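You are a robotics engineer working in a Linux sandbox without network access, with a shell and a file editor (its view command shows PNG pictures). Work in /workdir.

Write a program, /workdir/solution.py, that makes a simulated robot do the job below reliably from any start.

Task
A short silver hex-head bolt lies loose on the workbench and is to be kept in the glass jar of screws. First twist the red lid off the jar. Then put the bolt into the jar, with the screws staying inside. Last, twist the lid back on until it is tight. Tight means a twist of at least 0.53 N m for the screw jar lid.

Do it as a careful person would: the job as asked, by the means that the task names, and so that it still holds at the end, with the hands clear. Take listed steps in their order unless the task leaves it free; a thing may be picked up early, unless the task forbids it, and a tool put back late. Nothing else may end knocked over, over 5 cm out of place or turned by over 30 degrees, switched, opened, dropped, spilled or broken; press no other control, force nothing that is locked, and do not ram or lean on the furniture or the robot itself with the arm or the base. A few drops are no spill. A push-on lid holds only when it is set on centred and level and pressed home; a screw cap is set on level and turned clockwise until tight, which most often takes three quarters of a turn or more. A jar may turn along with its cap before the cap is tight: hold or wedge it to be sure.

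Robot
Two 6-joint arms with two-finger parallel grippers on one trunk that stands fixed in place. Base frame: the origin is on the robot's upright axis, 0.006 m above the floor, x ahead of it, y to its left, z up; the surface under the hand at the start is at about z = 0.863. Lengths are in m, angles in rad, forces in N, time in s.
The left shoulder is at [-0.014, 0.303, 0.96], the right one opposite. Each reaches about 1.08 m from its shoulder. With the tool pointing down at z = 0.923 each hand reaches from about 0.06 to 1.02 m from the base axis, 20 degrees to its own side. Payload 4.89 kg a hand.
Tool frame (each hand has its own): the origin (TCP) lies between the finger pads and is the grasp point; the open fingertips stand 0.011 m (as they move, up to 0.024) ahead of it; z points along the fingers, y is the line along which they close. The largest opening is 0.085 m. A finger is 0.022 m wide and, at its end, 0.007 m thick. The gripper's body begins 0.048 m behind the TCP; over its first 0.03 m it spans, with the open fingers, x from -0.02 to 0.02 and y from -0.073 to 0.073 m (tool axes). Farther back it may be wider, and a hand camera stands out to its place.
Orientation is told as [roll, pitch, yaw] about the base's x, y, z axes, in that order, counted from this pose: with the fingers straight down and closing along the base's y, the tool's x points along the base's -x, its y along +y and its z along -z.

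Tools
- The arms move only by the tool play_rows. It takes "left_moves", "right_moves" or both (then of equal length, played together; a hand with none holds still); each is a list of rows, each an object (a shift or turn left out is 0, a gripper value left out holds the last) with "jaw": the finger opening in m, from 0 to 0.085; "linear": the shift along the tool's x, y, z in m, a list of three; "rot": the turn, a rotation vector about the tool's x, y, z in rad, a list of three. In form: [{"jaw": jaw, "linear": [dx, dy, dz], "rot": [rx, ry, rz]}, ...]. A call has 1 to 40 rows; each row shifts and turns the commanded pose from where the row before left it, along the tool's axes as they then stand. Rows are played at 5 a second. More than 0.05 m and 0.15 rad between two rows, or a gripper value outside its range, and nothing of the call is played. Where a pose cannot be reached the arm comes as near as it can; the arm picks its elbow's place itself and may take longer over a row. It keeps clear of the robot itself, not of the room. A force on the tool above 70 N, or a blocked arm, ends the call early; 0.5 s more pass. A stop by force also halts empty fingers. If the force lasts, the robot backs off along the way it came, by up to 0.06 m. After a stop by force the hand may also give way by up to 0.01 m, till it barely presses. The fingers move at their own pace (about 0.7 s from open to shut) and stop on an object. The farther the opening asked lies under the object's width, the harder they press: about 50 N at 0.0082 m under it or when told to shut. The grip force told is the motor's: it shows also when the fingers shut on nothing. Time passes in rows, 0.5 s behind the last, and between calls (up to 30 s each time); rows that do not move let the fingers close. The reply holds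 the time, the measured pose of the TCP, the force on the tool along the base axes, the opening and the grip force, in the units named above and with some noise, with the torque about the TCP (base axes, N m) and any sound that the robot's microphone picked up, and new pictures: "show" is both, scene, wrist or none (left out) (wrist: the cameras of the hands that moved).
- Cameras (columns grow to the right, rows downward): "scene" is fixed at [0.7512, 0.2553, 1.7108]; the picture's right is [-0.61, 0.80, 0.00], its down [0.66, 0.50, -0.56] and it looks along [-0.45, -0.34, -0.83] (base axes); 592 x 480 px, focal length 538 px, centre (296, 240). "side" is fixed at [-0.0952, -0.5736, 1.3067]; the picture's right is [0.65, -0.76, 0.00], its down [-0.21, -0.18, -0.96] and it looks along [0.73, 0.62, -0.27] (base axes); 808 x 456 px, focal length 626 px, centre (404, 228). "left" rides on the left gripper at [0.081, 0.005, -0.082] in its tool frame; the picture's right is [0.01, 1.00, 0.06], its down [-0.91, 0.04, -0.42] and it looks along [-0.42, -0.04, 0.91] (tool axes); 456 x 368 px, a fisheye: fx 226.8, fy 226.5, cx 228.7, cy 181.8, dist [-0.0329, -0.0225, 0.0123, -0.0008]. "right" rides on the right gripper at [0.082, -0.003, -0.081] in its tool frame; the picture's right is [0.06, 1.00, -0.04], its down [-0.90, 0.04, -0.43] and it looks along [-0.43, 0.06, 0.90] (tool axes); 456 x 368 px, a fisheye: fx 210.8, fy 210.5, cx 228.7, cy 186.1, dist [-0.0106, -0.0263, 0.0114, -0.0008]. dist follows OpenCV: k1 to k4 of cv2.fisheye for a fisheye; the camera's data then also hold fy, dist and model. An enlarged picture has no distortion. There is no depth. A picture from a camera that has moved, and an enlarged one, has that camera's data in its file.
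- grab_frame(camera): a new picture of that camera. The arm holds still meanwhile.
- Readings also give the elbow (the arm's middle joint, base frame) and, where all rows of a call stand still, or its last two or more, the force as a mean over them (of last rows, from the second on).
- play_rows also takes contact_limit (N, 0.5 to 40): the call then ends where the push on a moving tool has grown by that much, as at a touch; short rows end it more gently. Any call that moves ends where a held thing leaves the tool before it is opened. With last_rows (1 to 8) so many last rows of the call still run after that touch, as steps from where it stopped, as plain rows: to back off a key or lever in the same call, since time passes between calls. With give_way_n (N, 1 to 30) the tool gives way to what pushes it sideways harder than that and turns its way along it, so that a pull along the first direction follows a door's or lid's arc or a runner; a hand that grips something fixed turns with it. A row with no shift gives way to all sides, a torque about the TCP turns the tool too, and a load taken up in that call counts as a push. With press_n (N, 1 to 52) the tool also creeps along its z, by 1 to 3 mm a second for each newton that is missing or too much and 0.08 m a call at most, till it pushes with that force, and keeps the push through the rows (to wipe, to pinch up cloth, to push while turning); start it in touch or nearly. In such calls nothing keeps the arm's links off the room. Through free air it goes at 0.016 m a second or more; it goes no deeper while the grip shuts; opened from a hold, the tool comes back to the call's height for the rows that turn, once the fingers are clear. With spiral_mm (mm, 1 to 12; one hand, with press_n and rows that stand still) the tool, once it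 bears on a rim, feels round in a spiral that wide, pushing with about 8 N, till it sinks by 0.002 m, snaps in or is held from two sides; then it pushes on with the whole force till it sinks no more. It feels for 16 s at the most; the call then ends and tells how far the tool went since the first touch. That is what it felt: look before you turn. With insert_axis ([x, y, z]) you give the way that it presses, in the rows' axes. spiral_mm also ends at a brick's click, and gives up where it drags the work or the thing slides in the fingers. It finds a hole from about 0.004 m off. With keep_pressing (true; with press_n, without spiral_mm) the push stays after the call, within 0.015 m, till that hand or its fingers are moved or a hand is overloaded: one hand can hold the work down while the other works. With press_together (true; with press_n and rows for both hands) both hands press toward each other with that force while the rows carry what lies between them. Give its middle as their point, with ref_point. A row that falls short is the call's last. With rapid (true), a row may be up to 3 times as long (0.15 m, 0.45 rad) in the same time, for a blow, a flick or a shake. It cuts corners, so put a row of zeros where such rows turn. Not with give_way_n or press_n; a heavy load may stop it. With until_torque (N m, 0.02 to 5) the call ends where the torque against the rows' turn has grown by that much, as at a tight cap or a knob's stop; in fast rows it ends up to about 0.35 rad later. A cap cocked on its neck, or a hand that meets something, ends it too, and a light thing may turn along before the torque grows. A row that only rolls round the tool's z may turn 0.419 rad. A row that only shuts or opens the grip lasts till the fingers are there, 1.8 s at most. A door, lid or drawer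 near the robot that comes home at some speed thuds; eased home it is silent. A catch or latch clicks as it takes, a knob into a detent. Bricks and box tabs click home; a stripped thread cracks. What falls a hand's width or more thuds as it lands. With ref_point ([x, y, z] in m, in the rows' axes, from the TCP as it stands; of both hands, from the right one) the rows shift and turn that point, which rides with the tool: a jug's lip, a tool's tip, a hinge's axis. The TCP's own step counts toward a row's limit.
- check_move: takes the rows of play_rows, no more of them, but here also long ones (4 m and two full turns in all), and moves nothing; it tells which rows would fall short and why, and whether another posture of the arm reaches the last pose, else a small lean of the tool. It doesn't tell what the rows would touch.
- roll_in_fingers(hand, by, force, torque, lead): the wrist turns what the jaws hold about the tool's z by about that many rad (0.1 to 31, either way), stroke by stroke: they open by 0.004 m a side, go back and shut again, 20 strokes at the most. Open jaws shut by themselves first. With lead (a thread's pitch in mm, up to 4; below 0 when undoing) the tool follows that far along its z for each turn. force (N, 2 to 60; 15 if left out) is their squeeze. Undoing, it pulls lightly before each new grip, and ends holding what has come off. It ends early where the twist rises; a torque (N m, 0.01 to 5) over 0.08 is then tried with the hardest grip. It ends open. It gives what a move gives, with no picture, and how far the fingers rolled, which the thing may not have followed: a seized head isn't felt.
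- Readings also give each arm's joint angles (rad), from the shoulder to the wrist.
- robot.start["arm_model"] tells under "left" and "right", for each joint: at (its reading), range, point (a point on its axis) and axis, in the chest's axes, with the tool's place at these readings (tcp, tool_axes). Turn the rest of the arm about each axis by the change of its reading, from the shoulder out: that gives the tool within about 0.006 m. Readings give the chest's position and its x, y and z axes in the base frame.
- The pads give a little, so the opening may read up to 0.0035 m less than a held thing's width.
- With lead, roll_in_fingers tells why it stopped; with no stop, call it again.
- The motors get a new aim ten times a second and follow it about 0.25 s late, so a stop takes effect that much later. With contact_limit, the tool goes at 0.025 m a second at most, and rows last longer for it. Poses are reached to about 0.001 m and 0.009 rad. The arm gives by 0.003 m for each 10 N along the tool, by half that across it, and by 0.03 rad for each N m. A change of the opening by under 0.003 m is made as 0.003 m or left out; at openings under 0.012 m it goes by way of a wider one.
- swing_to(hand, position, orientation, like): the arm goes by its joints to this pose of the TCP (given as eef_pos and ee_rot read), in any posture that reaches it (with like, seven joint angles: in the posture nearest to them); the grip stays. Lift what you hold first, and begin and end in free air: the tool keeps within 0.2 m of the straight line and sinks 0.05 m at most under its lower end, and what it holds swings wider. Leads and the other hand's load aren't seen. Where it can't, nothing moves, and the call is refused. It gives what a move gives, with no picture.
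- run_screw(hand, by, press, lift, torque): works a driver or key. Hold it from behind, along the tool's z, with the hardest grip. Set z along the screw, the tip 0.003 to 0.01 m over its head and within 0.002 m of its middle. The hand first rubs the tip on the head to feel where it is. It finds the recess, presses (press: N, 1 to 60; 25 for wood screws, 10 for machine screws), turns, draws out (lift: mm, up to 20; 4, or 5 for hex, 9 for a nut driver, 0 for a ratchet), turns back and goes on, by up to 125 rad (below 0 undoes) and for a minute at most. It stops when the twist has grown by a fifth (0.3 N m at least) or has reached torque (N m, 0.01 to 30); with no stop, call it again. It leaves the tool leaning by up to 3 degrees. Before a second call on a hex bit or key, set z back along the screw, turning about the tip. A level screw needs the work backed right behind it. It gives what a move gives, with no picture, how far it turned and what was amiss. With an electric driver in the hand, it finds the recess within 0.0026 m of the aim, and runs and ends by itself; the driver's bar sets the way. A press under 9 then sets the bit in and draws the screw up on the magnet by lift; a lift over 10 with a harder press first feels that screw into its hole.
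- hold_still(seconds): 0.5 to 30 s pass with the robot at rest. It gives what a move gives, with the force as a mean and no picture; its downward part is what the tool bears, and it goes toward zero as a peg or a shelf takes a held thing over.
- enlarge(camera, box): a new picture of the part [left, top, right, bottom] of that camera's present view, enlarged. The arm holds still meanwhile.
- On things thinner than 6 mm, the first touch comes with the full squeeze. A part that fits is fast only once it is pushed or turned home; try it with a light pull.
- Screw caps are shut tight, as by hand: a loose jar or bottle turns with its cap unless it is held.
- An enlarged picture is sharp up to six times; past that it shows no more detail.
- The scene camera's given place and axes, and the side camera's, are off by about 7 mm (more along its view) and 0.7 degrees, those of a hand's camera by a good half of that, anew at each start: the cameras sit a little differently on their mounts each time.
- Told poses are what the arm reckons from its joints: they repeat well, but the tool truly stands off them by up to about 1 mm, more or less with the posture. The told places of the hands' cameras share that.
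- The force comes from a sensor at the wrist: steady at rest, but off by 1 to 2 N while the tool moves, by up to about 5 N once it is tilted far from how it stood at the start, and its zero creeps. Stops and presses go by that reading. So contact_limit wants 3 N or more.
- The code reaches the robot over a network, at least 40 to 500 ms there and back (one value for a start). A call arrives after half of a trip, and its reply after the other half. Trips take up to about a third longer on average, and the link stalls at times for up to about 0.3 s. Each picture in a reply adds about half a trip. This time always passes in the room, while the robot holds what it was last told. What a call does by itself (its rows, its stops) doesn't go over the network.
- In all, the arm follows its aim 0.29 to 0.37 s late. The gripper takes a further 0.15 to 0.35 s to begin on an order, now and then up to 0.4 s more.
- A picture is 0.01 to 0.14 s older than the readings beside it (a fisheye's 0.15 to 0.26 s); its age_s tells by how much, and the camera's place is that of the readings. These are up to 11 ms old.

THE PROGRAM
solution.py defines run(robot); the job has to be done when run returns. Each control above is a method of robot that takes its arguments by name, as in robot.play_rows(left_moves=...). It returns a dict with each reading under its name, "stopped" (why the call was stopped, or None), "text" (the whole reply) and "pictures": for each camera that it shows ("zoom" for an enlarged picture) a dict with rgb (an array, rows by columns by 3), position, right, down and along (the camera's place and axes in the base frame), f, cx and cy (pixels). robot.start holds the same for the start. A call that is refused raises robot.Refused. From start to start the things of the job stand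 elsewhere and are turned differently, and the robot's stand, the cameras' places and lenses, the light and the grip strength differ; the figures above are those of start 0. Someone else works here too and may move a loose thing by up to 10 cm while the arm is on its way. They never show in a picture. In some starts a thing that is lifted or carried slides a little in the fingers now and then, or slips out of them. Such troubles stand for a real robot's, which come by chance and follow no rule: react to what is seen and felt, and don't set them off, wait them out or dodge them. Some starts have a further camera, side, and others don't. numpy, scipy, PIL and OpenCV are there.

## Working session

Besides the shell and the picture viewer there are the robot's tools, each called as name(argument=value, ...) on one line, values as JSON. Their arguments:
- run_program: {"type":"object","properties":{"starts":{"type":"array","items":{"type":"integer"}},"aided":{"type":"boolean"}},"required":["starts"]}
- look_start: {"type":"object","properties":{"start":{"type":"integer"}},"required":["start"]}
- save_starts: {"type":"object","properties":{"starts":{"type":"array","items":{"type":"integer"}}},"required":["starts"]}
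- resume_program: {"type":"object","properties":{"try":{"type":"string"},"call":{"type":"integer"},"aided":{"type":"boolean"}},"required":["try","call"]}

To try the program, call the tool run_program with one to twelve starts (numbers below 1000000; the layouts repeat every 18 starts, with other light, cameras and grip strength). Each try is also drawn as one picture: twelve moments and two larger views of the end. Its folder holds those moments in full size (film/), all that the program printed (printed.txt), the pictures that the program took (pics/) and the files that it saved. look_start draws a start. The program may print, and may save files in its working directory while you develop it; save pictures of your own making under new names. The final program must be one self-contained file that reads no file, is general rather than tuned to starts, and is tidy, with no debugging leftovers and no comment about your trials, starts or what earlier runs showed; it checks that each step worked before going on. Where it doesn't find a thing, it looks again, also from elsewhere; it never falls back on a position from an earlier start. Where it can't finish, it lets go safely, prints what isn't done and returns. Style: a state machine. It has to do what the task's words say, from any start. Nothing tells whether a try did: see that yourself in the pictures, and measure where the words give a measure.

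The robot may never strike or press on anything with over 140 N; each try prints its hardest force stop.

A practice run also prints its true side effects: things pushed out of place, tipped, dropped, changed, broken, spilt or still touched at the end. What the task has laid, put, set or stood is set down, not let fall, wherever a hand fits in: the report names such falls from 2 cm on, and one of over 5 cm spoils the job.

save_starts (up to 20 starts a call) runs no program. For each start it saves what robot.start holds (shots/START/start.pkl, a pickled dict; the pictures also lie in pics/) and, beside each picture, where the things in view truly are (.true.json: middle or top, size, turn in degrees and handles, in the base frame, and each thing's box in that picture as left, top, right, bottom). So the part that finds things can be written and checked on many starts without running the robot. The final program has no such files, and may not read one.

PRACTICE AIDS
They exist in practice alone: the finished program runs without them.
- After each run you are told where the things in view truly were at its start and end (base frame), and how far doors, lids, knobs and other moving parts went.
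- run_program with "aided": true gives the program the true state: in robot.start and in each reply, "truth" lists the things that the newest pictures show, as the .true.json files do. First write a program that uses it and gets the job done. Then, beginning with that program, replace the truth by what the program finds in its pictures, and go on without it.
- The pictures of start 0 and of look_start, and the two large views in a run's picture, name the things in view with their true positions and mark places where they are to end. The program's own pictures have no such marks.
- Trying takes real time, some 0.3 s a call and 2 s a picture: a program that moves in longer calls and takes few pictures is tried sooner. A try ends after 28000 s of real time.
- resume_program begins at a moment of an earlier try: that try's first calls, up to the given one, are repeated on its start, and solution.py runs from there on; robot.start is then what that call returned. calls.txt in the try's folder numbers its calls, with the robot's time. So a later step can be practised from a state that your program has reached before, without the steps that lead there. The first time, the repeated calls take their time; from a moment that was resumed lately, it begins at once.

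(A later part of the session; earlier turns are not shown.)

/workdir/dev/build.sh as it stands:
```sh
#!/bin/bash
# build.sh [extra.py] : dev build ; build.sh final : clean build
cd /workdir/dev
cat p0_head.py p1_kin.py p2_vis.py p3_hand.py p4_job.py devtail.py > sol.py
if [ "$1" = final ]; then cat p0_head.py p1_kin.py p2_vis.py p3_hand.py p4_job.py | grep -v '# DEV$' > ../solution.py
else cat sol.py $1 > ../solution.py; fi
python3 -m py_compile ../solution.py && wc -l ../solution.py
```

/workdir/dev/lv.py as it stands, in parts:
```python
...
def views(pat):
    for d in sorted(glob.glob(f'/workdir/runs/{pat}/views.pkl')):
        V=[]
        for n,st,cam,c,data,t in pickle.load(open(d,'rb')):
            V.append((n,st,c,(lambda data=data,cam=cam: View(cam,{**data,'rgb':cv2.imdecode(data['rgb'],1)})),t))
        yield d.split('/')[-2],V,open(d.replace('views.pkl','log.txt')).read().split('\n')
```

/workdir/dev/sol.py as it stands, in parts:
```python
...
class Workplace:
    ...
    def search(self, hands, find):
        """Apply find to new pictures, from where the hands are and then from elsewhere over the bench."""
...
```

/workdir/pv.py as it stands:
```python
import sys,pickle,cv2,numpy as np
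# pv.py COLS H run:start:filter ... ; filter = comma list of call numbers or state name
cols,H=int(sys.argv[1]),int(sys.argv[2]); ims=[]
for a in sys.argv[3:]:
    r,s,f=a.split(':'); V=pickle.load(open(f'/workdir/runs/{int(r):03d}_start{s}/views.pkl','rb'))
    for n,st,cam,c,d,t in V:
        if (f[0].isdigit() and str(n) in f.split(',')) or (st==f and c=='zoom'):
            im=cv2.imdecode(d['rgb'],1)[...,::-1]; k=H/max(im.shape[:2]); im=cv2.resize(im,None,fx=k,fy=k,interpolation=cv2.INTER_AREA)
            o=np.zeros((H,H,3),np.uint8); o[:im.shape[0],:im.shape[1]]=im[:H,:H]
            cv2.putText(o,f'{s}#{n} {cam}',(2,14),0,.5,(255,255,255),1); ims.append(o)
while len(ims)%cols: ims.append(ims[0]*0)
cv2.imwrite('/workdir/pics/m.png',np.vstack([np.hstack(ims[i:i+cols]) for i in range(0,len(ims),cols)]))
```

```bash
cd /workdir && python3 sm.py 14 | cut -c1-420; ./lg 14 30 v | tail -22
```

```text
18 sv mj START_OVER sv mj hj un pk lk lb lb RL lb tb in lk tl SEEK_LID lk tl se ti fi  tw ['1.15 6 5.00'] seat [5.0] slid [] add ['1.01'] !FAULT jar1 (0.05, 0.08) !FAULT bolt1 (0.06, -0.08) !FAULT lid1 (0.03, 0.09) !lag [ 0.0043 -0.0006  0.0054] t 286.7 OK
19 sv mj hj START_OVER sv mj hj un pk lk lb tb lb tb in lk tl tl se ti fi  tw ['1.02 6 4.76'] seat [11.4, 11.4, 3.2] slid [] add ['0.81'] !FAULT jar2 (0.0, 0.04) !FAULT bolt2 (0.0, 0.013) !FAULT lid2 (0.02, 0.02) !EXTRA #146 {'the left tool went since the first touch': [0.0007, -0.001, -0.0082]}  3 (left hand): it sank an !lag [-0.0007 -0.0023  0.0037] t 331.8 OK
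20 sv mj hj un pk RECOVER SEEK_LID lk lb tb in lk tl  tw [] seat [] slid [] add ['1.11'] !FAULT drop_park_lid 0.3000 !EXTRA #45 {'heard': 'thud'} None !TROUBLE Traceback (most recent call last): t 172.3 Stopped because there is no room to work round the jar. Not done: tigh
21 sv mj hj START_OVER sv mj hj un pk lk lb RL lb lb RL lb tb in RECOVER lk lb lb RL lb tb in lk tl se ti fi  tw ['1.11 6 4.77'] seat [2.4] slid [] add ['0.11', '1.02'] boltMOVED0.08@90 !FAULT jar2 (0.015, 0.012) !FAULT drop_insert_bolt 0.3000 !EXTRA #129 {'heard': 'thud'} None t 459.5 OK
22 sv mj hj un pk lk lb tb lb tb in RECOVER lk lb RL lb tb in RECOVER lk lb lb RL lb tb in RECOVER lk lb RL lb  tw [] seat [] slid [] add ['0.12', '0.07', '0.13'] !FAULT bolt2 (-0.03, 0.0) !EXTRA #77 {'heard': 'thud'}  7 (left hand): the held thing left the tool !EXTRA #111 {}  5 (left hand): the held thing left the tool !EXTRA #148 {}  3 (left hand): the held thing left the tool !TROUBLE Traceback (most recent call 
24 sv mj hj un pk lk lb RL lb tb in lk tl se RECOVER SEEK_LID lk lk lk lk lk lk lk  tw [] seat [] slid [] add ['0.94'] !FAULT drop_seat_lid 0.9000 !TROUBLE Traceback (most recent call last): t 253.8 Stopped because the step 'look into jar' keeps failing. Not done: tigh
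25 sv mj hj START_OVER sv mj hj un pk lk lb lb tb in lk tl se ti fi  tw ['1.18 7 4.78'] seat [4.3] slid [] add ['1.16'] !FAULT jar2 (0.07, 0.03) !FAULT bolt1 (-0.03, 0.09) t 321.8 OK
26 sv mj hj un pk lk lb RL lb tb in RECOVER lk lb lb lb  tw [] seat [] slid [] add ['0.11'] !FAULT drop_insert_bolt 0.7000 !EXTRA #79 {'heard': 'thud'} None !TROUBLE Traceback (most recent call last): t 250.3 Stopped because there is no room to work round the jar. Not done: putt
27 sv mj hj un pk RECOVER SEEK_LID un un pk lk lb RL lb lb RL lb tb in lk tl se ti fi  tw ['1.11 7 4.84'] seat [12.3, 12.3, 3.6] slid [[1, 0, -8, 15]] add ['0.95'] jarMOVED0.03@28 lidMOVED0.03@28 jarMOVED0.01@59 lidMOVED0.02@59 boltMOVED0.08@88 jarMOVED0.03@180 boltMOVED0.03@180 lidMOVED0.03@180 jarMOVED0.02@182 boltMOVED0.02@182 lidMOVED0.02@182 jarMOVED0.03@183 boltMOVED0.03@183 lidMOVED0.03@183 !FAULT drop_park_li
30 sv mj hj un pk lk lb RL lb lb RL lb tb in lk tl se RECOVER SEEK_LID lk tl se ti fi  tw ['1.17 6 4.77'] seat [12.7, 4.5] slid [] add ['1.03'] jarMOVED0.05@31 lidMOVED0.05@31 boltMOVED0.06@62 jarMOVED0.05@174 boltMOVED0.05@174 lidMOVED0.05@174 jarMOVED0.02@175 boltMOVED0.02@175 lidMOVED0.02@175 jarMOVED0.07@176 boltMOVED0.07@176 lidMOVED0.07@176 !FAULT bolt2 (0.02, 0.0) !FAULT drop_seat_lid 0.1000 !EXTRA #126 {'hear
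31 sv mj hj un pk lk lb tb in lb tb in lk tl se ti fi  tw ['1.00 6 4.76'] seat [4.6] slid [[0, 1, -3, 10]] add ['0.97'] jarMOVED0.17@28 lidMOVED0.17@28 jarMOVED0.17@133 boltMOVED0.17@133 lidMOVED0.17@133 !FAULT stand 1 !FAULT lid1 (0.02, 0.05) t 324.9 OK
34 sv mj hj un pk lk lb tb in lb tb in lk tl se ti fi  tw ['1.17 6 4.78'] seat [3.1] slid [] add ['1.07'] !FAULT stand 1 t 293.9 OK
  .161 357.7 l n40 [.4666,-.2582,.9757] q6 1.587 w.0612 g47.7 f[-.4,-.3,-.7] tz.03 J[.467,-.259,.911]y177t0 bolt[.456,-.263,.897]y-100t33  lid[.467,-.259,.958]y-174t0
  .162 366.8 l n40 [.467,-.2585,.9749] q6 .394 w.0612 g47.4 f[-1.4,.8,-1.3] tz.04 J[.467,-.259,.911]y177t0 bolt[.457,-.263,.897]y-99t33  lid[.467,-.259,.958]y117t0
  .163 376.6 l n40 [.4669,-.2585,.9748] q6 -.794 w.0612 g48.0 f[-1.0,-.1,-1.5] tz.02 J[.467,-.259,.912]y177t0 bolt[.457,-.263,.898]y-100t33  lid[.467,-.259,.957]y49t0
  .164 388.1 l n40 [.4664,-.2587,.9736] q6 -1.957 w.0612 g47.6 f[-1.7,.2,-1.4] tz.05 stopped in row 40 (left hand): the torque grew by the amount asked; the commanded pose is now the measured one J[.467,-.259,.911]y176t0 bolt[.456,-.264,.897]y-100t33
  .165 390.6 l n3 [.4664,-.2588,.9734] q6 -1.965 w.0612 g48.0 f[-1.7,-.4,-1.8] tz.21 J[.467,-.259,.911]y176t0 bolt[.456,-.264,.897]y-100t33  lid[.467,-.259,.956]y-18t0
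  .166 392.2 l n3 [.4665,-.2588,.9734] q6 -1.97 w.0612 g47.5 f[-1.0,-.8,-1.8] tz.43 J[.467,-.259,.911]y175t0 bolt[.456,-.263,.897]y-100t33  lid[.467,-.259,.956]y-18t0
  .167 393.8 l n3 [.4664,-.259,.9733] q6 -1.979 w.0612 g47.8 f[-1.0,-.4,-1.1] tz.72 J[.467,-.259,.911]y175t0 bolt[.456,-.264,.897]y-101t33  lid[.467,-.259,.956]y-19t0
  .168 395.4 l n3 [.4664,-.2591,.9734] q6 -1.988 w.0612 g48.0 f[-1.3,-.5,-1.2] tz.9 J[.467,-.259,.911]y175t0 bolt[.456,-.264,.897]y-101t33  lid[.467,-.259,.956]y-19t0
  .169 397.0 l n3 [.4667,-.2588,.9734] q6 -1.998 w.0612 g47.9 f[-2.4,-2.3,-1.5] tz1.19 J[.467,-.259,.911]y174t0 bolt[.456,-.263,.897]y-102t33  lid[.467,-.259,.956]y-20t0
twist 1.1700 6 4.7780 [.   .19 .41 .7  .88 1.17]
  .170 399.0 l n3 [.4667,-.2588,.9734] q6 -2.033 w.076 g.1 f[-1.0,.4,-1.5] tz.02 J[.467,-.259,.911]y176t0 bolt[.456,-.263,.897]y-100t33  lid[.467,-.259,.956]y-17t0
  .171 400.6 l n3 [.4664,-.2583,1.0131] q6 -2.033 w.076 g.0 f[-1.2,.0,-2.0] tz.01 J[.467,-.259,.911]y176t0 bolt[.456,-.263,.897]y-100t33  lid[.467,-.259,.956]y-17t0
STATE finish  #171 t=400.6 J[.467,-.259,.911]y176t0 bolt[.456,-.263,.897]y-100t33  lid[.467,-.259,.956]y-17t0
  .172 406.4 l n23 [.3607,.2986,1.1952] q6 -.04 w.076 g.1 f[-1.3,.1,-1.5] tz.02 J[.467,-.259,.911]y176t0 bolt[.456,-.263,.897]y-100t33  lid[.467,-.259,.956]y-17t0
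  .173 408.0 l n3 [.3608,.3008,1.1929] q6 -.052 w.076 g.1 f[-1.4,-.3,-1.4] tz.02 J[.467,-.259,.911]y176t0 bolt[.456,-.263,.897]y-100t33  lid[.467,-.259,.956]y-17t0
slide [ .0171 -.047  -.    ]
  .174 411.2 r n11 [.4816,-.3047,.9207] q6 .04 w.0696 g48.0 f[1.4,-1.0,-.2] tz.09 J[.483,-.306,.911]y176t0 bolt[.473,-.31,.897]y-100t33  lid[.483,-.306,.956]y-17t0
  .175 413.4 r n3 [.4818,-.3047,.9208] q6 .04 w.0855 g2.0 f[1.2,-1.0,.0] tz.12 J[.466,-.308,.911]y175t0 bolt[.455,-.312,.897]y-101t34  lid[.466,-.308,.956]y-18t0
  .176 415.6 r n6 [.4159,-.2806,.9204] q6 .059 w.0855 g1.9 f[1.7,-1.5,-.7] tz.17 J[.4,-.284,.911]y175t0 bolt[.389,-.288,.897]y-101t34  lid[.4,-.284,.956]y-18t0
  .177 418.1 r n7 [.4155,-.28,1.1104] q6 .061 w.0855 g1.7 f[1.2,-1.2,-3.9] tz.11 J[.4,-.283,1.101]y175t0 bolt[.389,-.288,1.087]y-101t34  lid[.4,-.283,1.146]y-18t0
STATE end  #177 t=418.1 J[.4,-.283,1.101]y175t0 bolt[.389,-.288,1.087]y-101t34  lid[.4,-.283,1.146]y-18t0
cpu 10.3831
```

View /workdir/runs/014_start30/film.png

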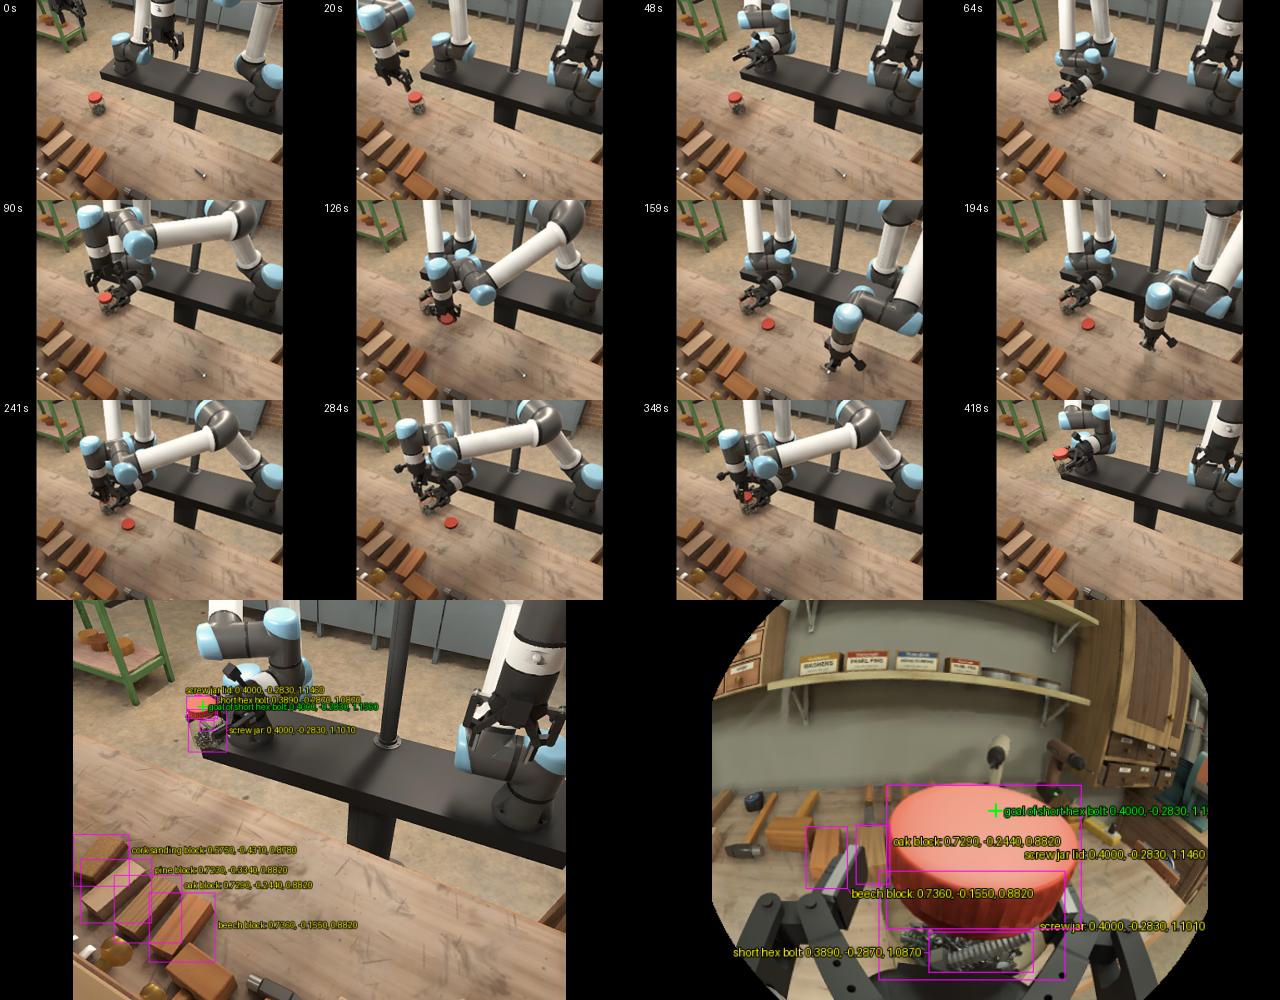

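```bash
cd /workdir && ./lg 14 27 v | tail -22 | cut -c1-200; ./lg 14 30 v | grep ' r n' | cut -c1-130; ./lg 14 27 v | grep ' r n' | cut -c1-130| tail -9; ls runs/014_start30/film runs/014_start30
```

```text
  File "solution.py",line 981,in run
    state = state()
  File "solution.py",line 1341,in finish
    self.withdraw_holder()
    ~~~~~~~~~~~~~~~~~~~~^^
  File "solution.py",line 1330,in withdraw_holder
    self.slide_jar(-shift)
    ~~~~~~~~~~~~~~^^^^^^^^
  File "solution.py",line 1079,in slide_jar
    raise Stuck("the jar couldn't be slid along the bench")
<run_path>.Stuck: the jar couldn't be slid along the bench

  .181 403.0 l n3 [.36,.3005,1.1911] q6 -.042 w.076 g.1 f[.4,-.4,-.6] tz-.04 J[.601,-.13,.911]y161t1 bolt[.599,-.122,.898]y100t42  lid[.601,-.129,.956]y156t1
slide [-.0117  .0159 -.0014]
  .182 404.6 r n4 [.588,-.114,.9209] q6 -.033 w.0691 g82.7 f[-1.1,-2.7,5.1] tz.12 J[.589,-.114,.911]y160t1 bolt[.587,-.106,.898]y100t42  lid[.589,-.113,.956]y156t1
slide [ .0052 -.0295 -.    ]
  .183 406.6 r n6 [.5925,-.1432,.9207] q6 -.038 w.0691 g83.1 f[-1.7,-.9,5.7] tz.06 J[.593,-.143,.911]y161t1 bolt[.592,-.135,.898]y100t42  lid[.594,-.142,.956]y156t1
  .184 408.4 r n3 [.5925,-.1432,.9208] q6 -.049 w.0851 g.1 f[-1.1,-1.8,3.0] tz.12 J[.586,-.15,.91]y159t0 bolt[.585,-.142,.897]y98t43  lid[.586,-.15,.955]y154t0
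  .185 410.4 r n6 [.5321,-.1563,.9204] q6 -.051 w.0851 g.1 f[-.9,-1.9,2.8] tz.15 J[.583,-.149,.91]y156t0 bolt[.583,-.141,.897]y95t44  lid[.583,-.149,.955]y151t0
  .186 412.6 r n7 [.5316,-.1569,1.1099] q6 -.051 w.0851 g.1 f[-1.1,-1.9,1.7] tz.12 J[.583,-.149,.91]y156t0 bolt[.583,-.141,.897]y95t44  lid[.583,-.149,.955]y151t0
STATE end  #186 t=412.6 J[.583,-.149,.91]y156t0 bolt[.583,-.141,.897]y95t44  lid[.583,-.149,.955]y151t0
cpu 9.9186
  .8 14.0 r n16 [.4507,-.2346,1.0901] q6 -1.794 w.0852 g.0 f[-.2,.1,.2] tz.01 J[.484,-.305,.911]y177t0 bolt[.592,.239,.87]y-109t0 
  .11 19.7 r n16 [.557,-.2927,1.0904] q6 -.014 w.0852 g.1 f[-.2,-.3,-.1] tz.0 J[.484,-.305,.911]y177t0 bolt[.592,.239,.87]y-109t0 
  .12 21.3 r n3 [.5565,-.2942,1.0896] q6 -.012 w.0852 g.0 f[.1,.1,.1] tz.01 J[.484,-.305,.911]y177t0 bolt[.592,.239,.87]y-109t0  l
  .15 27.1 r n17 [.4571,-.3721,1.0901] q6 1.871 w.0852 g.1 f[.0,.2,.2] tz.0 J[.484,-.305,.911]y177t0 bolt[.592,.239,.87]y-109t0  l
  .18 31.0 r n3 [.4571,-.372,1.0901] q6 1.869 w.016 g.1 f[-.1,.0,.1] tz.01 J[.484,-.305,.911]y177t0 bolt[.592,.239,.87]y-109t0  li
  .19 33.0 r n5 [.4835,-.3051,1.0288] q6 2.051 w.016 g.0 f[-.1,-.2,.2] tz.01 J[.484,-.305,.911]y177t0 bolt[.592,.239,.87]y-109t0  
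  .20 40.0 r n40 [.4841,-.3048,.9882] q6 2.051 w.016 g.1 f[.1,.6,.9] tz.01 TOUCH30 J[.484,-.305,.911]y177t0 bolt[.592,.239,.87]y-1
  .21 42.4 r n7 [.4836,-.3049,1.0886] q6 2.051 w.0852 g.1 f[.0,-.2,.0] tz-.01 J[.484,-.305,.911]y177t0 bolt[.592,.239,.87]y-109t0 
  .22 48.1 r n0 [.4166,-.2806,1.1112] q6 .063 w.0852 g.0 f[1.1,-1.3,-.6] tz.16 J[.484,-.305,.911]y177t0 bolt[.592,.239,.87]y-109t0
  .23 49.3 r n1 [.4167,-.2805,1.1112] q6 .063 w.0852 g.1 f[1.2,-1.2,-.6] tz.14 J[.484,-.305,.911]y177t0 bolt[.592,.239,.87]y-109t0
  .26 52.4 r n4 [.4158,-.2801,1.0207] q6 .059 w.0852 g.0 f[1.1,-1.2,.1] tz.15 J[.484,-.305,.911]y177t0 bolt[.592,.239,.87]y-109t0 
  .27 58.4 r n25 [.4163,-.2806,.9208] q6 .061 w.0852 g.1 f[.6,-1.2,-.2] tz.18 J[.484,-.305,.911]y177t0 bolt[.592,.239,.87]y-109t0 
  .29 63.7 r n18 [.482,-.3042,.9206] q6 .042 w.0852 g.2 f[.5,-1.4,-.3] tz.2 J[.484,-.305,.911]y177t0 bolt[.592,.239,.87]y-109t0  l
  .30 65.7 r n3 [.482,-.3042,.9207] q6 .042 w.0696 g47.9 f[1.2,-1.7,-.3] tz.21 J[.484,-.305,.911]y177t0 bolt[.592,.239,.87]y-109t0
  .31 69.0 r n11 [.4658,-.2574,.9211] q6 .061 w.0696 g48.0 f[.9,-1.5,-.2] tz.19 J[.468,-.259,.912]y177t0 bolt[.592,.239,.87]y-109t
  .174 411.2 r n11 [.4816,-.3047,.9207] q6 .04 w.0696 g48.0 f[1.4,-1.0,-.2] tz.09 J[.483,-.306,.911]y176t0 bolt[.473,-.31,.897]y-1
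  .175 413.4 r n3 [.4818,-.3047,.9208] q6 .04 w.0855 g2.0 f[1.2,-1.0,.0] tz.12 J[.466,-.308,.911]y175t0 bolt[.455,-.312,.897]y-101
  .176 415.6 r n6 [.4159,-.2806,.9204] q6 .059 w.0855 g1.9 f[1.7,-1.5,-.7] tz.17 J[.4,-.284,.911]y175t0 bolt[.389,-.288,.897]y-101
  .177 418.1 r n7 [.4155,-.28,1.1104] q6 .061 w.0855 g1.7 f[1.2,-1.2,-3.9] tz.11 J[.4,-.283,1.101]y175t0 bolt[.389,-.288,1.087]y-1
  .26 49.5 r n18 [.5939,-.1434,.9205] q6 -.01 w.0848 g.1 f[-1.7,-2.5,2.8] tz.22 J[.595,-.142,.91]y152t0 bolt[.415,.299,.869]y176t0
  .27 51.5 r n3 [.5938,-.1435,.9205] q6 -.01 w.0707 g82.7 f[-2.8,-2.7,2.8] tz.16 J[.596,-.143,.91]y152t0 bolt[.415,.299,.869]y176t
  .28 53.6 r n6 [.5887,-.1141,.9209] q6 -.005 w.0707 g83.4 f[-1.8,-2.7,3.5] tz.17 J[.59,-.113,.91]y152t0 bolt[.415,.299,.869]y176t
  .180 401.6 r n6 [.5999,-.1297,.9213] q6 -.042 w.0691 g82.8 f[-2.2,-2.9,2.3] tz.16 J[.601,-.13,.911]y161t1 bolt[.599,-.122,.898]y
  .182 404.6 r n4 [.588,-.114,.9209] q6 -.033 w.0691 g82.7 f[-1.1,-2.7,5.1] tz.12 J[.589,-.114,.911]y160t1 bolt[.587,-.106,.898]y1
  .183 406.6 r n6 [.5925,-.1432,.9207] q6 -.038 w.0691 g83.1 f[-1.7,-.9,5.7] tz.06 J[.593,-.143,.911]y161t1 bolt[.592,-.135,.898]y
  .184 408.4 r n3 [.5925,-.1432,.9208] q6 -.049 w.0851 g.1 f[-1.1,-1.8,3.0] tz.12 J[.586,-.15,.91]y159t0 bolt[.585,-.142,.897]y98t
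  .185 410.4 r n6 [.5321,-.1563,.9204] q6 -.051 w.0851 g.1 f[-.9,-1.9,2.8] tz.15 J[.583,-.149,.91]y156t0 bolt[.583,-.141,.897]y95t
  .186 412.6 r n7 [.5316,-.1569,1.1099] q6 -.051 w.0851 g.1 f[-1.1,-1.9,1.7] tz.12 J[.583,-.149,.91]y156t0 bolt[.583,-.141,.897]y9
runs/014_start30:
calls.txt
film
film.png
log.txt
pics
printed.txt
solution.py
views.pkl

runs/014_start30/film:
00_0s.png
01_20s.png
02_48s.png
03_64s.png
04_90s.png
05_126s.png
06_159s.png
07_194s.png
08_241s.png
09_284s.png
10_348s.png
11_418s.png
```

```bash
cd /workdir && python3 - <<'E'
import pickle,re,glob
for s in (30,27):
    V=pickle.load(open(f'runs/014_start{s}/views.pkl','rb'))
    print(s,[(n,st[:6],c) for n,st,cam,c,d,t in V if st in('unscrew','look_into_jar','seat_lid','seek_lid')])
# holder widths and jar jump on release, all runs
import ast,numpy as np
for d in sorted(glob.glob('runs/01[0134]_*')):
    L=[l for l in open(d+'/log.txt') if re.match(r'  \.\d+ [\d.]+ r ',l)]
    rows=[(float(re.search(r' w([\d.]+)',l).group(1)),float(re.search(r' g([\d.]+)',l).group(1)),re.search(r'jar(\[[^]]*\])y(-?\d+)',l),ast.literal_eval(re.search(r'\[[^]]*\]',l).group(0))) for l in L]
    k=[i for i in range(1,len(rows)) if rows[i-1][1]>20 and rows[i][0]>.08]
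    first=[r for r in rows if r[1]>20 and r[0]>.065]
    if k and first:
        i=k[-1]; P=lambda r:np.array(ast.literal_eval(r[2].group(1)))
        print(d[5:].replace('_start',':'),first[0][0],rows[i-1][0],int(rows[i-1][1]),'yaw',int(rows[i-1][2].group(2))-int(first[0][2].group(2)),'jump',np.round((P(rows[i])-P(rows[i-1]))*1000)[:2].astype(int),'end',np.round((P(rows[-1])-P(rows[i]))*1000)[:2].astype(int),end=' | ')
E
```

```text
30 [(34, 'unscre', 'left'), (35, 'unscre', 'zoom'), (37, 'unscre', 'left'), (38, 'unscre', 'zoom'), (41, 'unscre', 'left'), (42, 'unscre', 'zoom'), (56, 'look_i', 'left'), (57, 'look_i', 'zoom'), (113, 'look_i', 'left'), (114, 'look_i', 'zoom'), (131, 'seek_l', 'left'), (132, 'seek_l', 'zoom'), (133, 'seek_l', 'scene'), (134, 'seek_l', 'left'), (137, 'look_i', 'left'), (138, 'look_i', 'zoom'), (151, 'seat_l', 'left'), (152, 'seat_l', 'zoom')]
27 [(30, 'unscre', 'left'), (31, 'unscre', 'zoom'), (33, 'unscre', 'left'), (34, 'unscre', 'zoom'), (36, 'unscre', 'left'), (37, 'unscre', 'zoom'), (49, 'seek_l', 'left'), (50, 'seek_l', 'zoom'), (52, 'unscre', 'left'), (53, 'unscre', 'zoom'), (65, 'unscre', 'left'), (66, 'unscre', 'zoom'), (68, 'unscre', 'left'), (69, 'unscre', 'zoom'), (82, 'look_i', 'left'), (83, 'look_i', 'zoom'), (141, 'look_i', 'left'), (142, 'look_i', 'zoom'), (155, 'seat_l', 'left'), (156, 'seat_l', 'zoom')]
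010:0 0.0691 0.0691 50 yaw 0 jump [-1 -1] end [0 0] | 011:1 0.0694 0.0694 57 yaw 0 jump [1 0] end [0 0] | 011:10 0.0712 0.0712 61 yaw 0 jump [-1 -1] end [0 0] | 011:11 0.07 0.07 88 yaw 0 jump [0 0] end [0 0] | 011:12 0.07 0.0696 62 yaw -2 jump [0 0] end [0 0] | 011:2 0.0696 0.0696 87 yaw 0 jump [0 0] end [0 0] | 011:3 0.0711 0.0711 50 yaw 0 jump [0 0] end [0 0] | 011:4 0.0704 0.0704 87 yaw 0 jump [-1  0] end [0 0] | 011:5 0.0715 0.0715 76 yaw 0 jump [0 0] end [0 0] | 011:6 0.07 0.07 81 yaw 0 jump [ 1 -1] end [0 0] | 011:7 0.0716 0.0716 41 yaw 0 jump [0 1] end [0 0] | 011:8 0.071 0.071 61 yaw 0 jump [-1 -1] end [0 0] | 011:9 0.0705 0.0705 42 yaw 1 jump [0 0] end [0 0] | 013:13 0.0713 0.0691 48 yaw -9 jump [-1 -1] end [0 0] | 013:14 0.0693 0.0693 42 yaw 0 jump [ 0 -1] end [0 0] | 013:15 0.0696 0.0696 79 yaw 0 jump [0 0] end [0 0] | 013:16 0.0695 0.0695 81 yaw 0 jump [ 1 -1] end [0 0] | 013:17 0.0699 0.0699 82 yaw 0 jump [0 0] end [0 0] | 013:19 0.0696 0.0696 46 yaw 0 jump [ 0 -1] end [0 0] | 013:2 0.0696 0.0696 86 yaw 0 jump [ 1 -1] end [0 0] | 013:20 0.0696 0.0696 58 yaw 0 jump [ 0 -1] end [0 0] | 013:21 0.0713 0.0713 69 yaw 0 jump [ 0 -1] end [0 0] | 013:23 0.0717 0.0717 36 yaw 0 jump [-1  1] end [0 0] | 013:7 0.0716 0.0716 41 yaw 0 jump [ 0 -1] end [0 0] | 014:18 0.069 0.069 55 yaw 0 jump [-3  0] end [0 0] | 014:19 0.07 0.07 46 yaw 0 jump [0 0] end [0 0] | 014:20 0.0696 0.0696 58 yaw 0 jump [0 0] end [0 0] | 014:21 0.0715 0.0715 70 yaw 0 jump [-2  0] end [0 0] | 014:22 0.0705 0.0705 60 yaw 0 jump [0 0] end [0 0] | 014:24 0.07 0.07 51 yaw 0 jump [0 0] end [0 0] | 014:25 0.0715 0.0715 83 yaw 0 jump [0 0] end [0 0] | 014:26 0.0712 0.0712 75 yaw 0 jump [0 0] end [0 0] | 014:27 0.0707 0.0691 83 yaw 9 jump [-7 -7] end [-3  1] | 014:30 0.0696 0.0696 48 yaw -1 jump [-17  -2] end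 [-66  25] | 014:31 0.0712 0.0712 81 yaw 0 jump [ 0 -2] end [0 0] | 014:34 0.0716 0.0716 54 yaw 0 jump [-1 -1] end [0 0] | 
```

```bash
cd /workdir && python3 pv.py 4 360 14:30:35,57,114,138 14:27:31,53,83,142 && python3 - <<'E'
import cv2,numpy as np
m=cv2.imread('/workdir/pics/m.png')
a=[]
for f in ('03_64s','07_194s','10_348s','11_418s'):
    im=cv2.imread(f'/workdir/runs/014_start30/film/{f}.png'); k=im.shape[1]/592
    x,y=(100,170) if f!='11_418s' else (110,90)
    a.append(cv2.resize(im[int(y*k):int((y+120)*k),int(x*k):int((x+120)*k)],(360,360),interpolation=cv2.INTER_CUBIC))
m=np.vstack([m,np.hstack(a)]); cv2.imwrite('/workdir/pics/m.png',np.uint8(255*(m/255.)**.65))
E
```

```text
(no output)
```

View /workdir/pics/m.png

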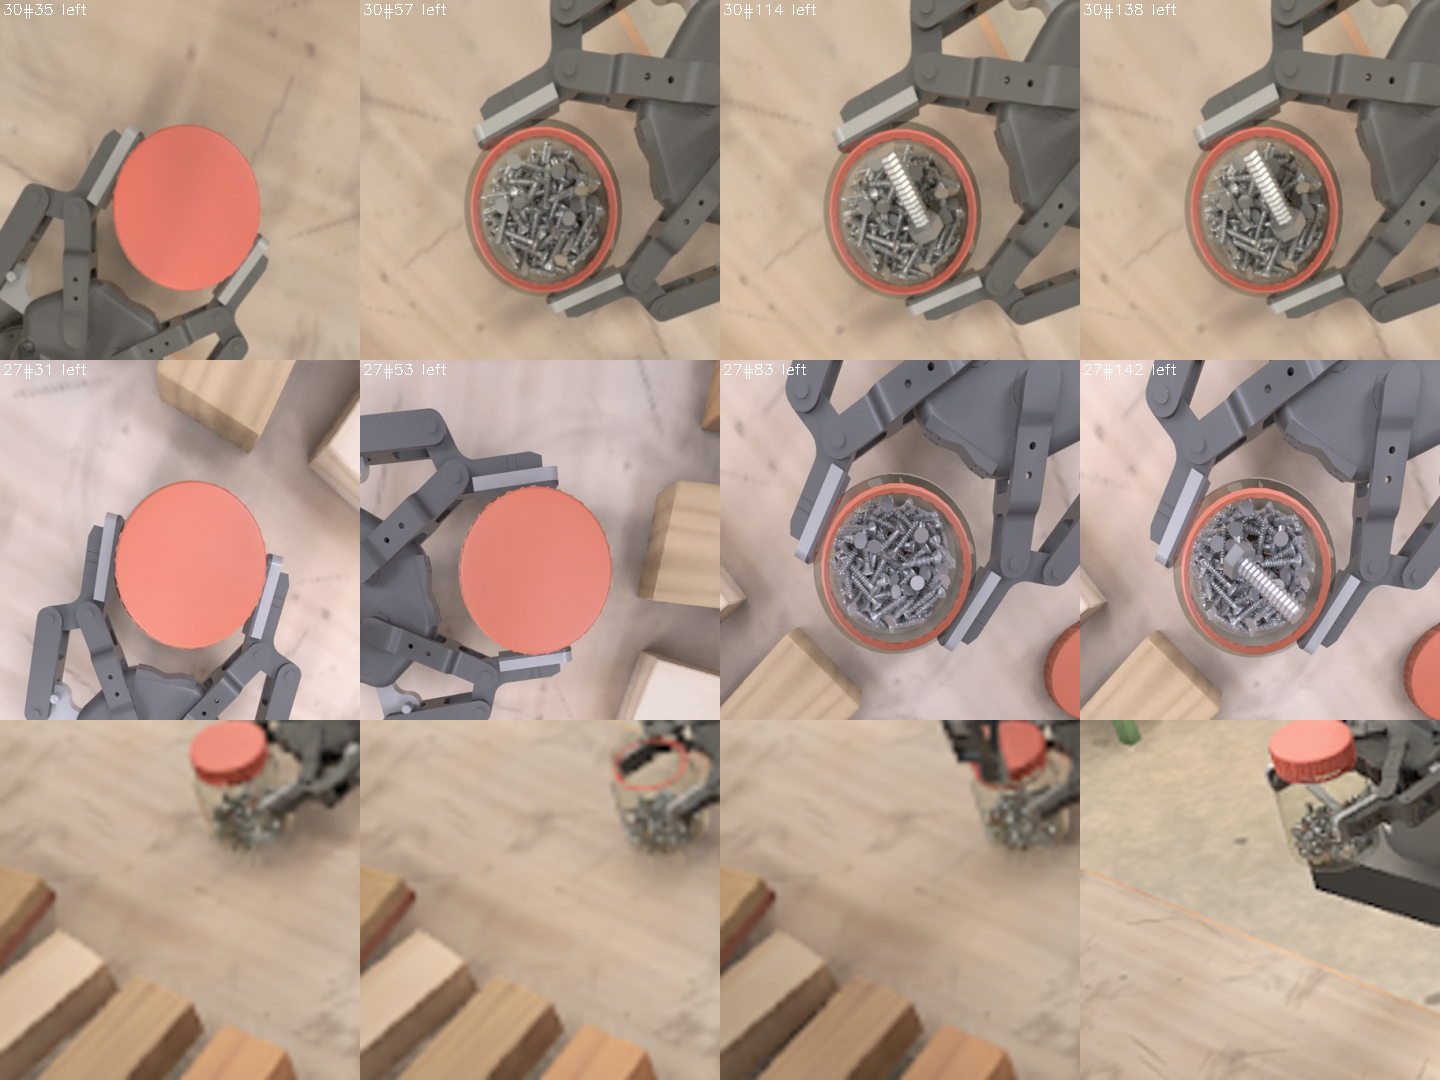

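```bash
cd /workdir/dev && cat > e5.py <<'E'

class dev_job:
    def __init__(self, robot):
        self.robot = robot
    def run(self):
        r = self.robot
        def shot():
            r.enlarge(camera='scene', box=[150, 140, 250, 240]); r.grab_frame(camera='right')
        shot()
        x = r.play_rows(right_moves=[{'jaw': 0.085}, {}, {}]); shot()
        x = r.play_rows(right_moves=[{}] * 10); shot()
        x = r.play_rows(right_moves=[{'jaw': 0.078}, {}, {}]); shot()
        x = r.play_rows(right_moves=[{'jaw': 0.085}, {}, {}]); shot()
        x = r.play_rows(right_moves=[{'jaw': 0.068}, {}, {}]); shot()
        x = r.play_rows(right_moves=[{'jaw': 0.085}, {}, {}]); shot()
        x = r.play_rows(right_moves=[{'linear': [0, 0, -0.005]}] * 4); shot()
E
./build.sh e5.py
```

```text
1420 ../solution.py
```

resume_program(try="014_start30", call=174, aided=true)

```text
start 30: the program ran to its end; ended at 437 s after 23 calls; force stops 0; side effects: none; picture: runs/015_start30/film.png
truly, at the start (base frame, m): screw jar middle [0.484, -0.305, 0.911], turned 177.0 degrees; short hex bolt middle [0.592, 0.239, 0.87], turned -109.0 degrees; screw jar lid middle [0.484, -0.305, 0.956], turned 177.0 degrees
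truly, at the end (base frame, m): screw jar middle [0.474, -0.302, 0.911], turned 175.0 degrees; short hex bolt middle [0.464, -0.306, 0.897], turned -101.0 degrees; screw jar lid middle [0.474, -0.302, 0.956], turned -19.0 degrees; cork sanding block middle [0.675, -0.431, 0.878], turned 6.0 degrees; pine block middle [0.723, -0.334, 0.882], turned -10.0 degrees; oak block middle [0.729, -0.244, 0.882], turned -3.0 degrees; beech block middle [0.736, -0.155, 0.882], turned 0.0 degrees; joiner bench fixings drawer middle [0.581, -0.512, 0.676], slid to 0.0 (shut 0.0, open 0.336); joiner bench bit drawer middle [0.614, -0.063, 0.676], slid to 0.0 (shut 0.0, open 0.336); wooden smoothing plane middle [0.721, -0.635, 0.917], turned 91.0 degrees; joiner mallet middle [0.887, -0.074, 0.89], turned 171.0 degrees
truly, parts that move: cordless screwdriver bit turns from 0 (shut) to 360 (open) degrees: -0 at the start, -0 to -0 on the way, -0 at the end; joiner bench fixings drawer slides from 0 (shut) to 336 (open) mm: 0 at the start, 0 to 0 on the way, 0 at the end; joiner bench bit drawer slides from 0 (shut) to 336 (open) mm: 0 at the start, 0 to 0 on the way, 0 at the end; joiner bench marking drawer slides from 0 (shut) to 336 (open) mm: 0 at the start, 0 to 0 on the way, 0 at the end; walnut peg slides from 0 (shut) to 21 (open) mm: 0 at the start, 0 to 0 on the way, 0 at the end
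```

```bash
cd /workdir && ./lg 15 30 v | cut -c1-125; python3 pv.py 4 380 15:30:1,4,16,19 15:30:2,5,17,20;  python3 - <<'E'
import cv2,numpy as np
m=cv2.imread('/workdir/pics/m.png'); cv2.imwrite('/workdir/pics/m.png',np.uint8(255*(m/255.)**.65))
E
```

```text
  .3 414.7 r n3 [.4814,-.3046,.9206] q6 .04 w.0852 g.1 f[.8,-.6,-1.5] tz.06 J[.466,-.308,.911]y175t0 bolt[.455,-.312,.897]y-1
  .6 419.0 r n10 [.4814,-.3046,.9206] q6 .04 w.0852 g.1 f[.4,-.9,.4] tz.11 J[.466,-.308,.911]y175t0 bolt[.455,-.312,.897]y-10
  .9 422.3 r n3 [.4814,-.3046,.9206] q6 .04 w.078 g.3 f[.8,-.7,-.5] tz.11 J[.474,-.298,.911]y178t0 bolt[.464,-.302,.897]y-99t
  .12 425.6 r n3 [.4814,-.3046,.9206] q6 .04 w.0852 g.0 f[1.0,-.9,-.4] tz.1 J[.474,-.298,.911]y178t0 bolt[.464,-.302,.897]y-9
  .15 428.9 r n3 [.4815,-.3046,.9206] q6 .04 w.0692 g4.0 f[.7,-1.4,.2] tz.15 J[.474,-.302,.911]y175t0 bolt[.464,-.306,.897]y-
  .18 432.3 r n3 [.4815,-.3046,.9206] q6 .04 w.0848 g.1 f[.7,-1.4,-.8] tz.18 J[.474,-.302,.911]y175t0 bolt[.464,-.306,.897]y-
  .21 435.4 r n4 [.463,-.298,.9215] q6 .044 w.0848 g.0 f[1.1,-1.2,-.5] tz.13 J[.474,-.302,.911]y175t0 bolt[.464,-.306,.897]y-
STATE end  #23 t=435.4 J[.474,-.302,.911]y175t0 bolt[.464,-.306,.897]y-101t33  lid[.474,-.302,.956]y-19t0
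cpu .4116
```

View /workdir/pics/m.png

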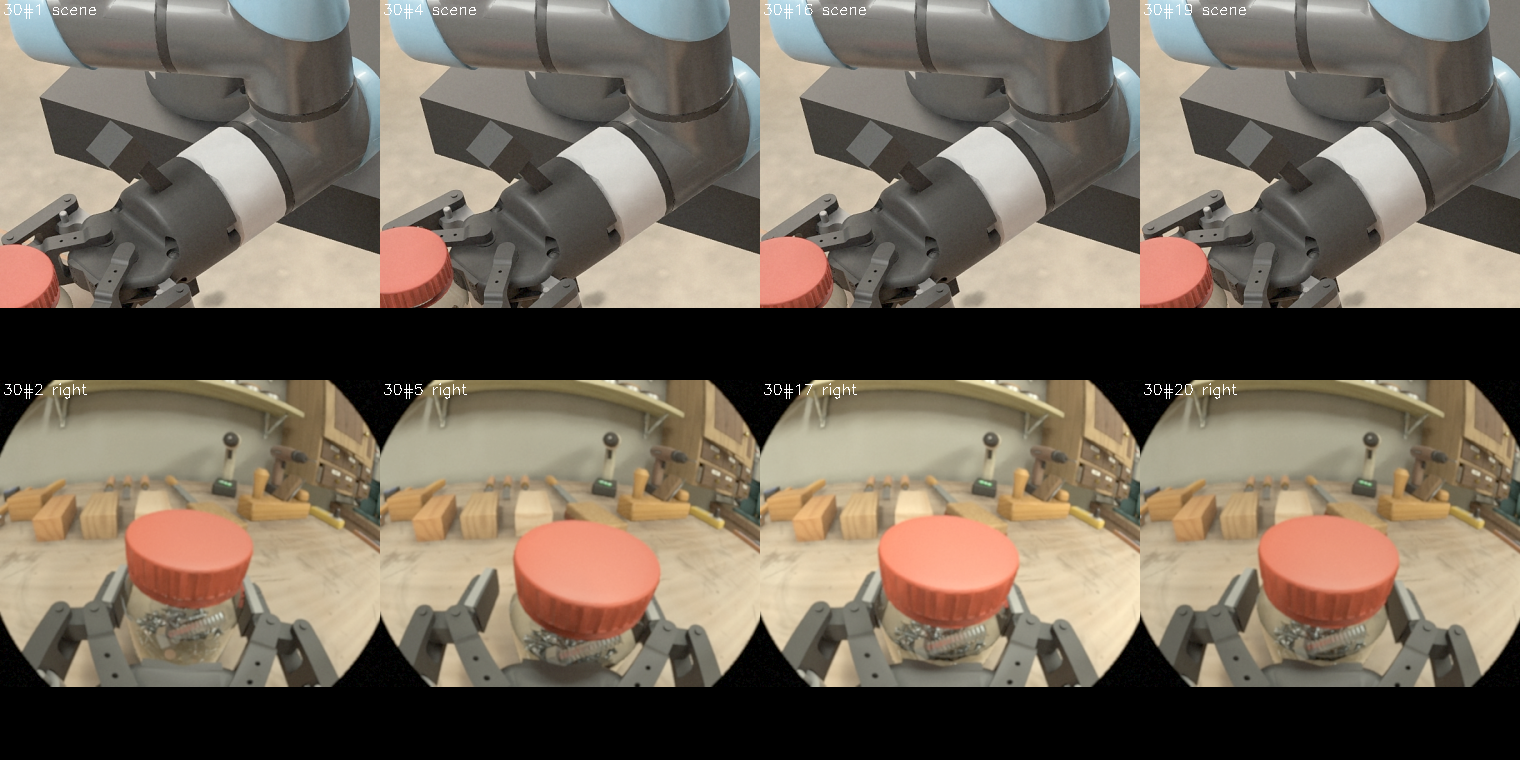

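```bash
cd /workdir/dev && cat > e5.py <<'E'

class dev_job:
    def __init__(self, robot):
        self.robot = robot
    def run(self):
        r = self.robot
        for w in (0.066, 0.069, 0.072, 0.075, 0.072, 0.075, 0.078, 0.085):
            r.play_rows(right_moves=[{'jaw': w}, {}, {}])
        r.play_rows(right_moves=[{'linear': [0, 0, -0.005]}] * 4)
E
./build.sh e5.py
```

```text
1413 ../solution.py
```

resume_program(try="014_start30", call=174, aided=true)

```text
start 30: the program ran to its end; ended at 428 s after 9 calls; force stops 0; side effects: none; picture: runs/016_start30/film.png
truly, at the start (base frame, m): screw jar middle [0.484, -0.305, 0.911], turned 177.0 degrees; short hex bolt middle [0.592, 0.239, 0.87], turned -109.0 degrees; screw jar lid middle [0.484, -0.305, 0.956], turned 177.0 degrees
truly, at the end (base frame, m): screw jar middle [0.47, -0.301, 0.911], turned -177.0 degrees; short hex bolt middle [0.461, -0.307, 0.897], turned -91.0 degrees; screw jar lid middle [0.47, -0.301, 0.956], turned -10.0 degrees; cork sanding block middle [0.675, -0.431, 0.878], turned 6.0 degrees; pine block middle [0.723, -0.334, 0.882], turned -10.0 degrees; oak block middle [0.729, -0.244, 0.882], turned -3.0 degrees; beech block middle [0.736, -0.155, 0.882], turned 0.0 degrees; joiner bench bit drawer middle [0.614, -0.063, 0.676], slid to 0.0 (shut 0.0, open 0.336); wooden smoothing plane middle [0.721, -0.635, 0.917], turned 91.0 degrees; joiner mallet middle [0.887, -0.074, 0.89], turned 171.0 degrees
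truly, parts that move: joiner bench bit drawer slides from 0 (shut) to 336 (open) mm: 0 at the start, 0 to 0 on the way, 0 at the end
```

```bash
cd /workdir && ./lg 16 30 v | cut -c1-105
```

```text
  .1 412.8 r n3 [.4813,-.3046,.9205] q6 .038 w.0696 g20.4 f[.0,-1.1,.0] tz.12 J[.483,-.306,.911]y176t0 bo
  .2 415.0 r n3 [.4811,-.3046,.9206] q6 .038 w.0709 g19.1 f[1.0,-1.3,.2] tz.18 J[.47,-.301,.911]y-177t0 b
  .3 417.2 r n3 [.4811,-.3046,.9206] q6 .038 w.072 g.0 f[1.0,-1.3,-.1] tz.16 J[.47,-.301,.911]y-177t0 bol
  .4 418.8 r n3 [.4811,-.3046,.9206] q6 .038 w.0751 g.0 f[.9,-1.4,-.3] tz.17 J[.47,-.301,.911]y-177t0 bol
  .5 420.4 r n3 [.4811,-.3046,.9206] q6 .038 w.072 g.1 f[.4,-1.4,-.4] tz.19 J[.47,-.301,.911]y-177t0 bolt
  .6 422.1 r n3 [.4811,-.3046,.9206] q6 .038 w.0751 g.1 f[.4,-1.1,-.4] tz.16 J[.47,-.301,.911]y-177t0 bol
  .7 423.7 r n3 [.4811,-.3046,.9206] q6 .038 w.078 g.1 f[.3,-1.3,-.4] tz.19 J[.47,-.301,.911]y-177t0 bolt
  .8 425.7 r n3 [.4811,-.3046,.9206] q6 .038 w.0852 g.0 f[.6,-1.2,-.3] tz.16 J[.47,-.301,.911]y-177t0 bol
  .9 427.5 r n4 [.4628,-.2978,.9219] q6 .042 w.0852 g.1 f[1.1,-1.7,-.4] tz.2 J[.47,-.301,.911]y-177t0 bol
STATE end  #9 t=427.5 J[.47,-.301,.911]y-177t0 bolt[.461,-.307,.897]y-91t32  lid[.47,-.301,.956]y-10t0
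cpu .0334
```

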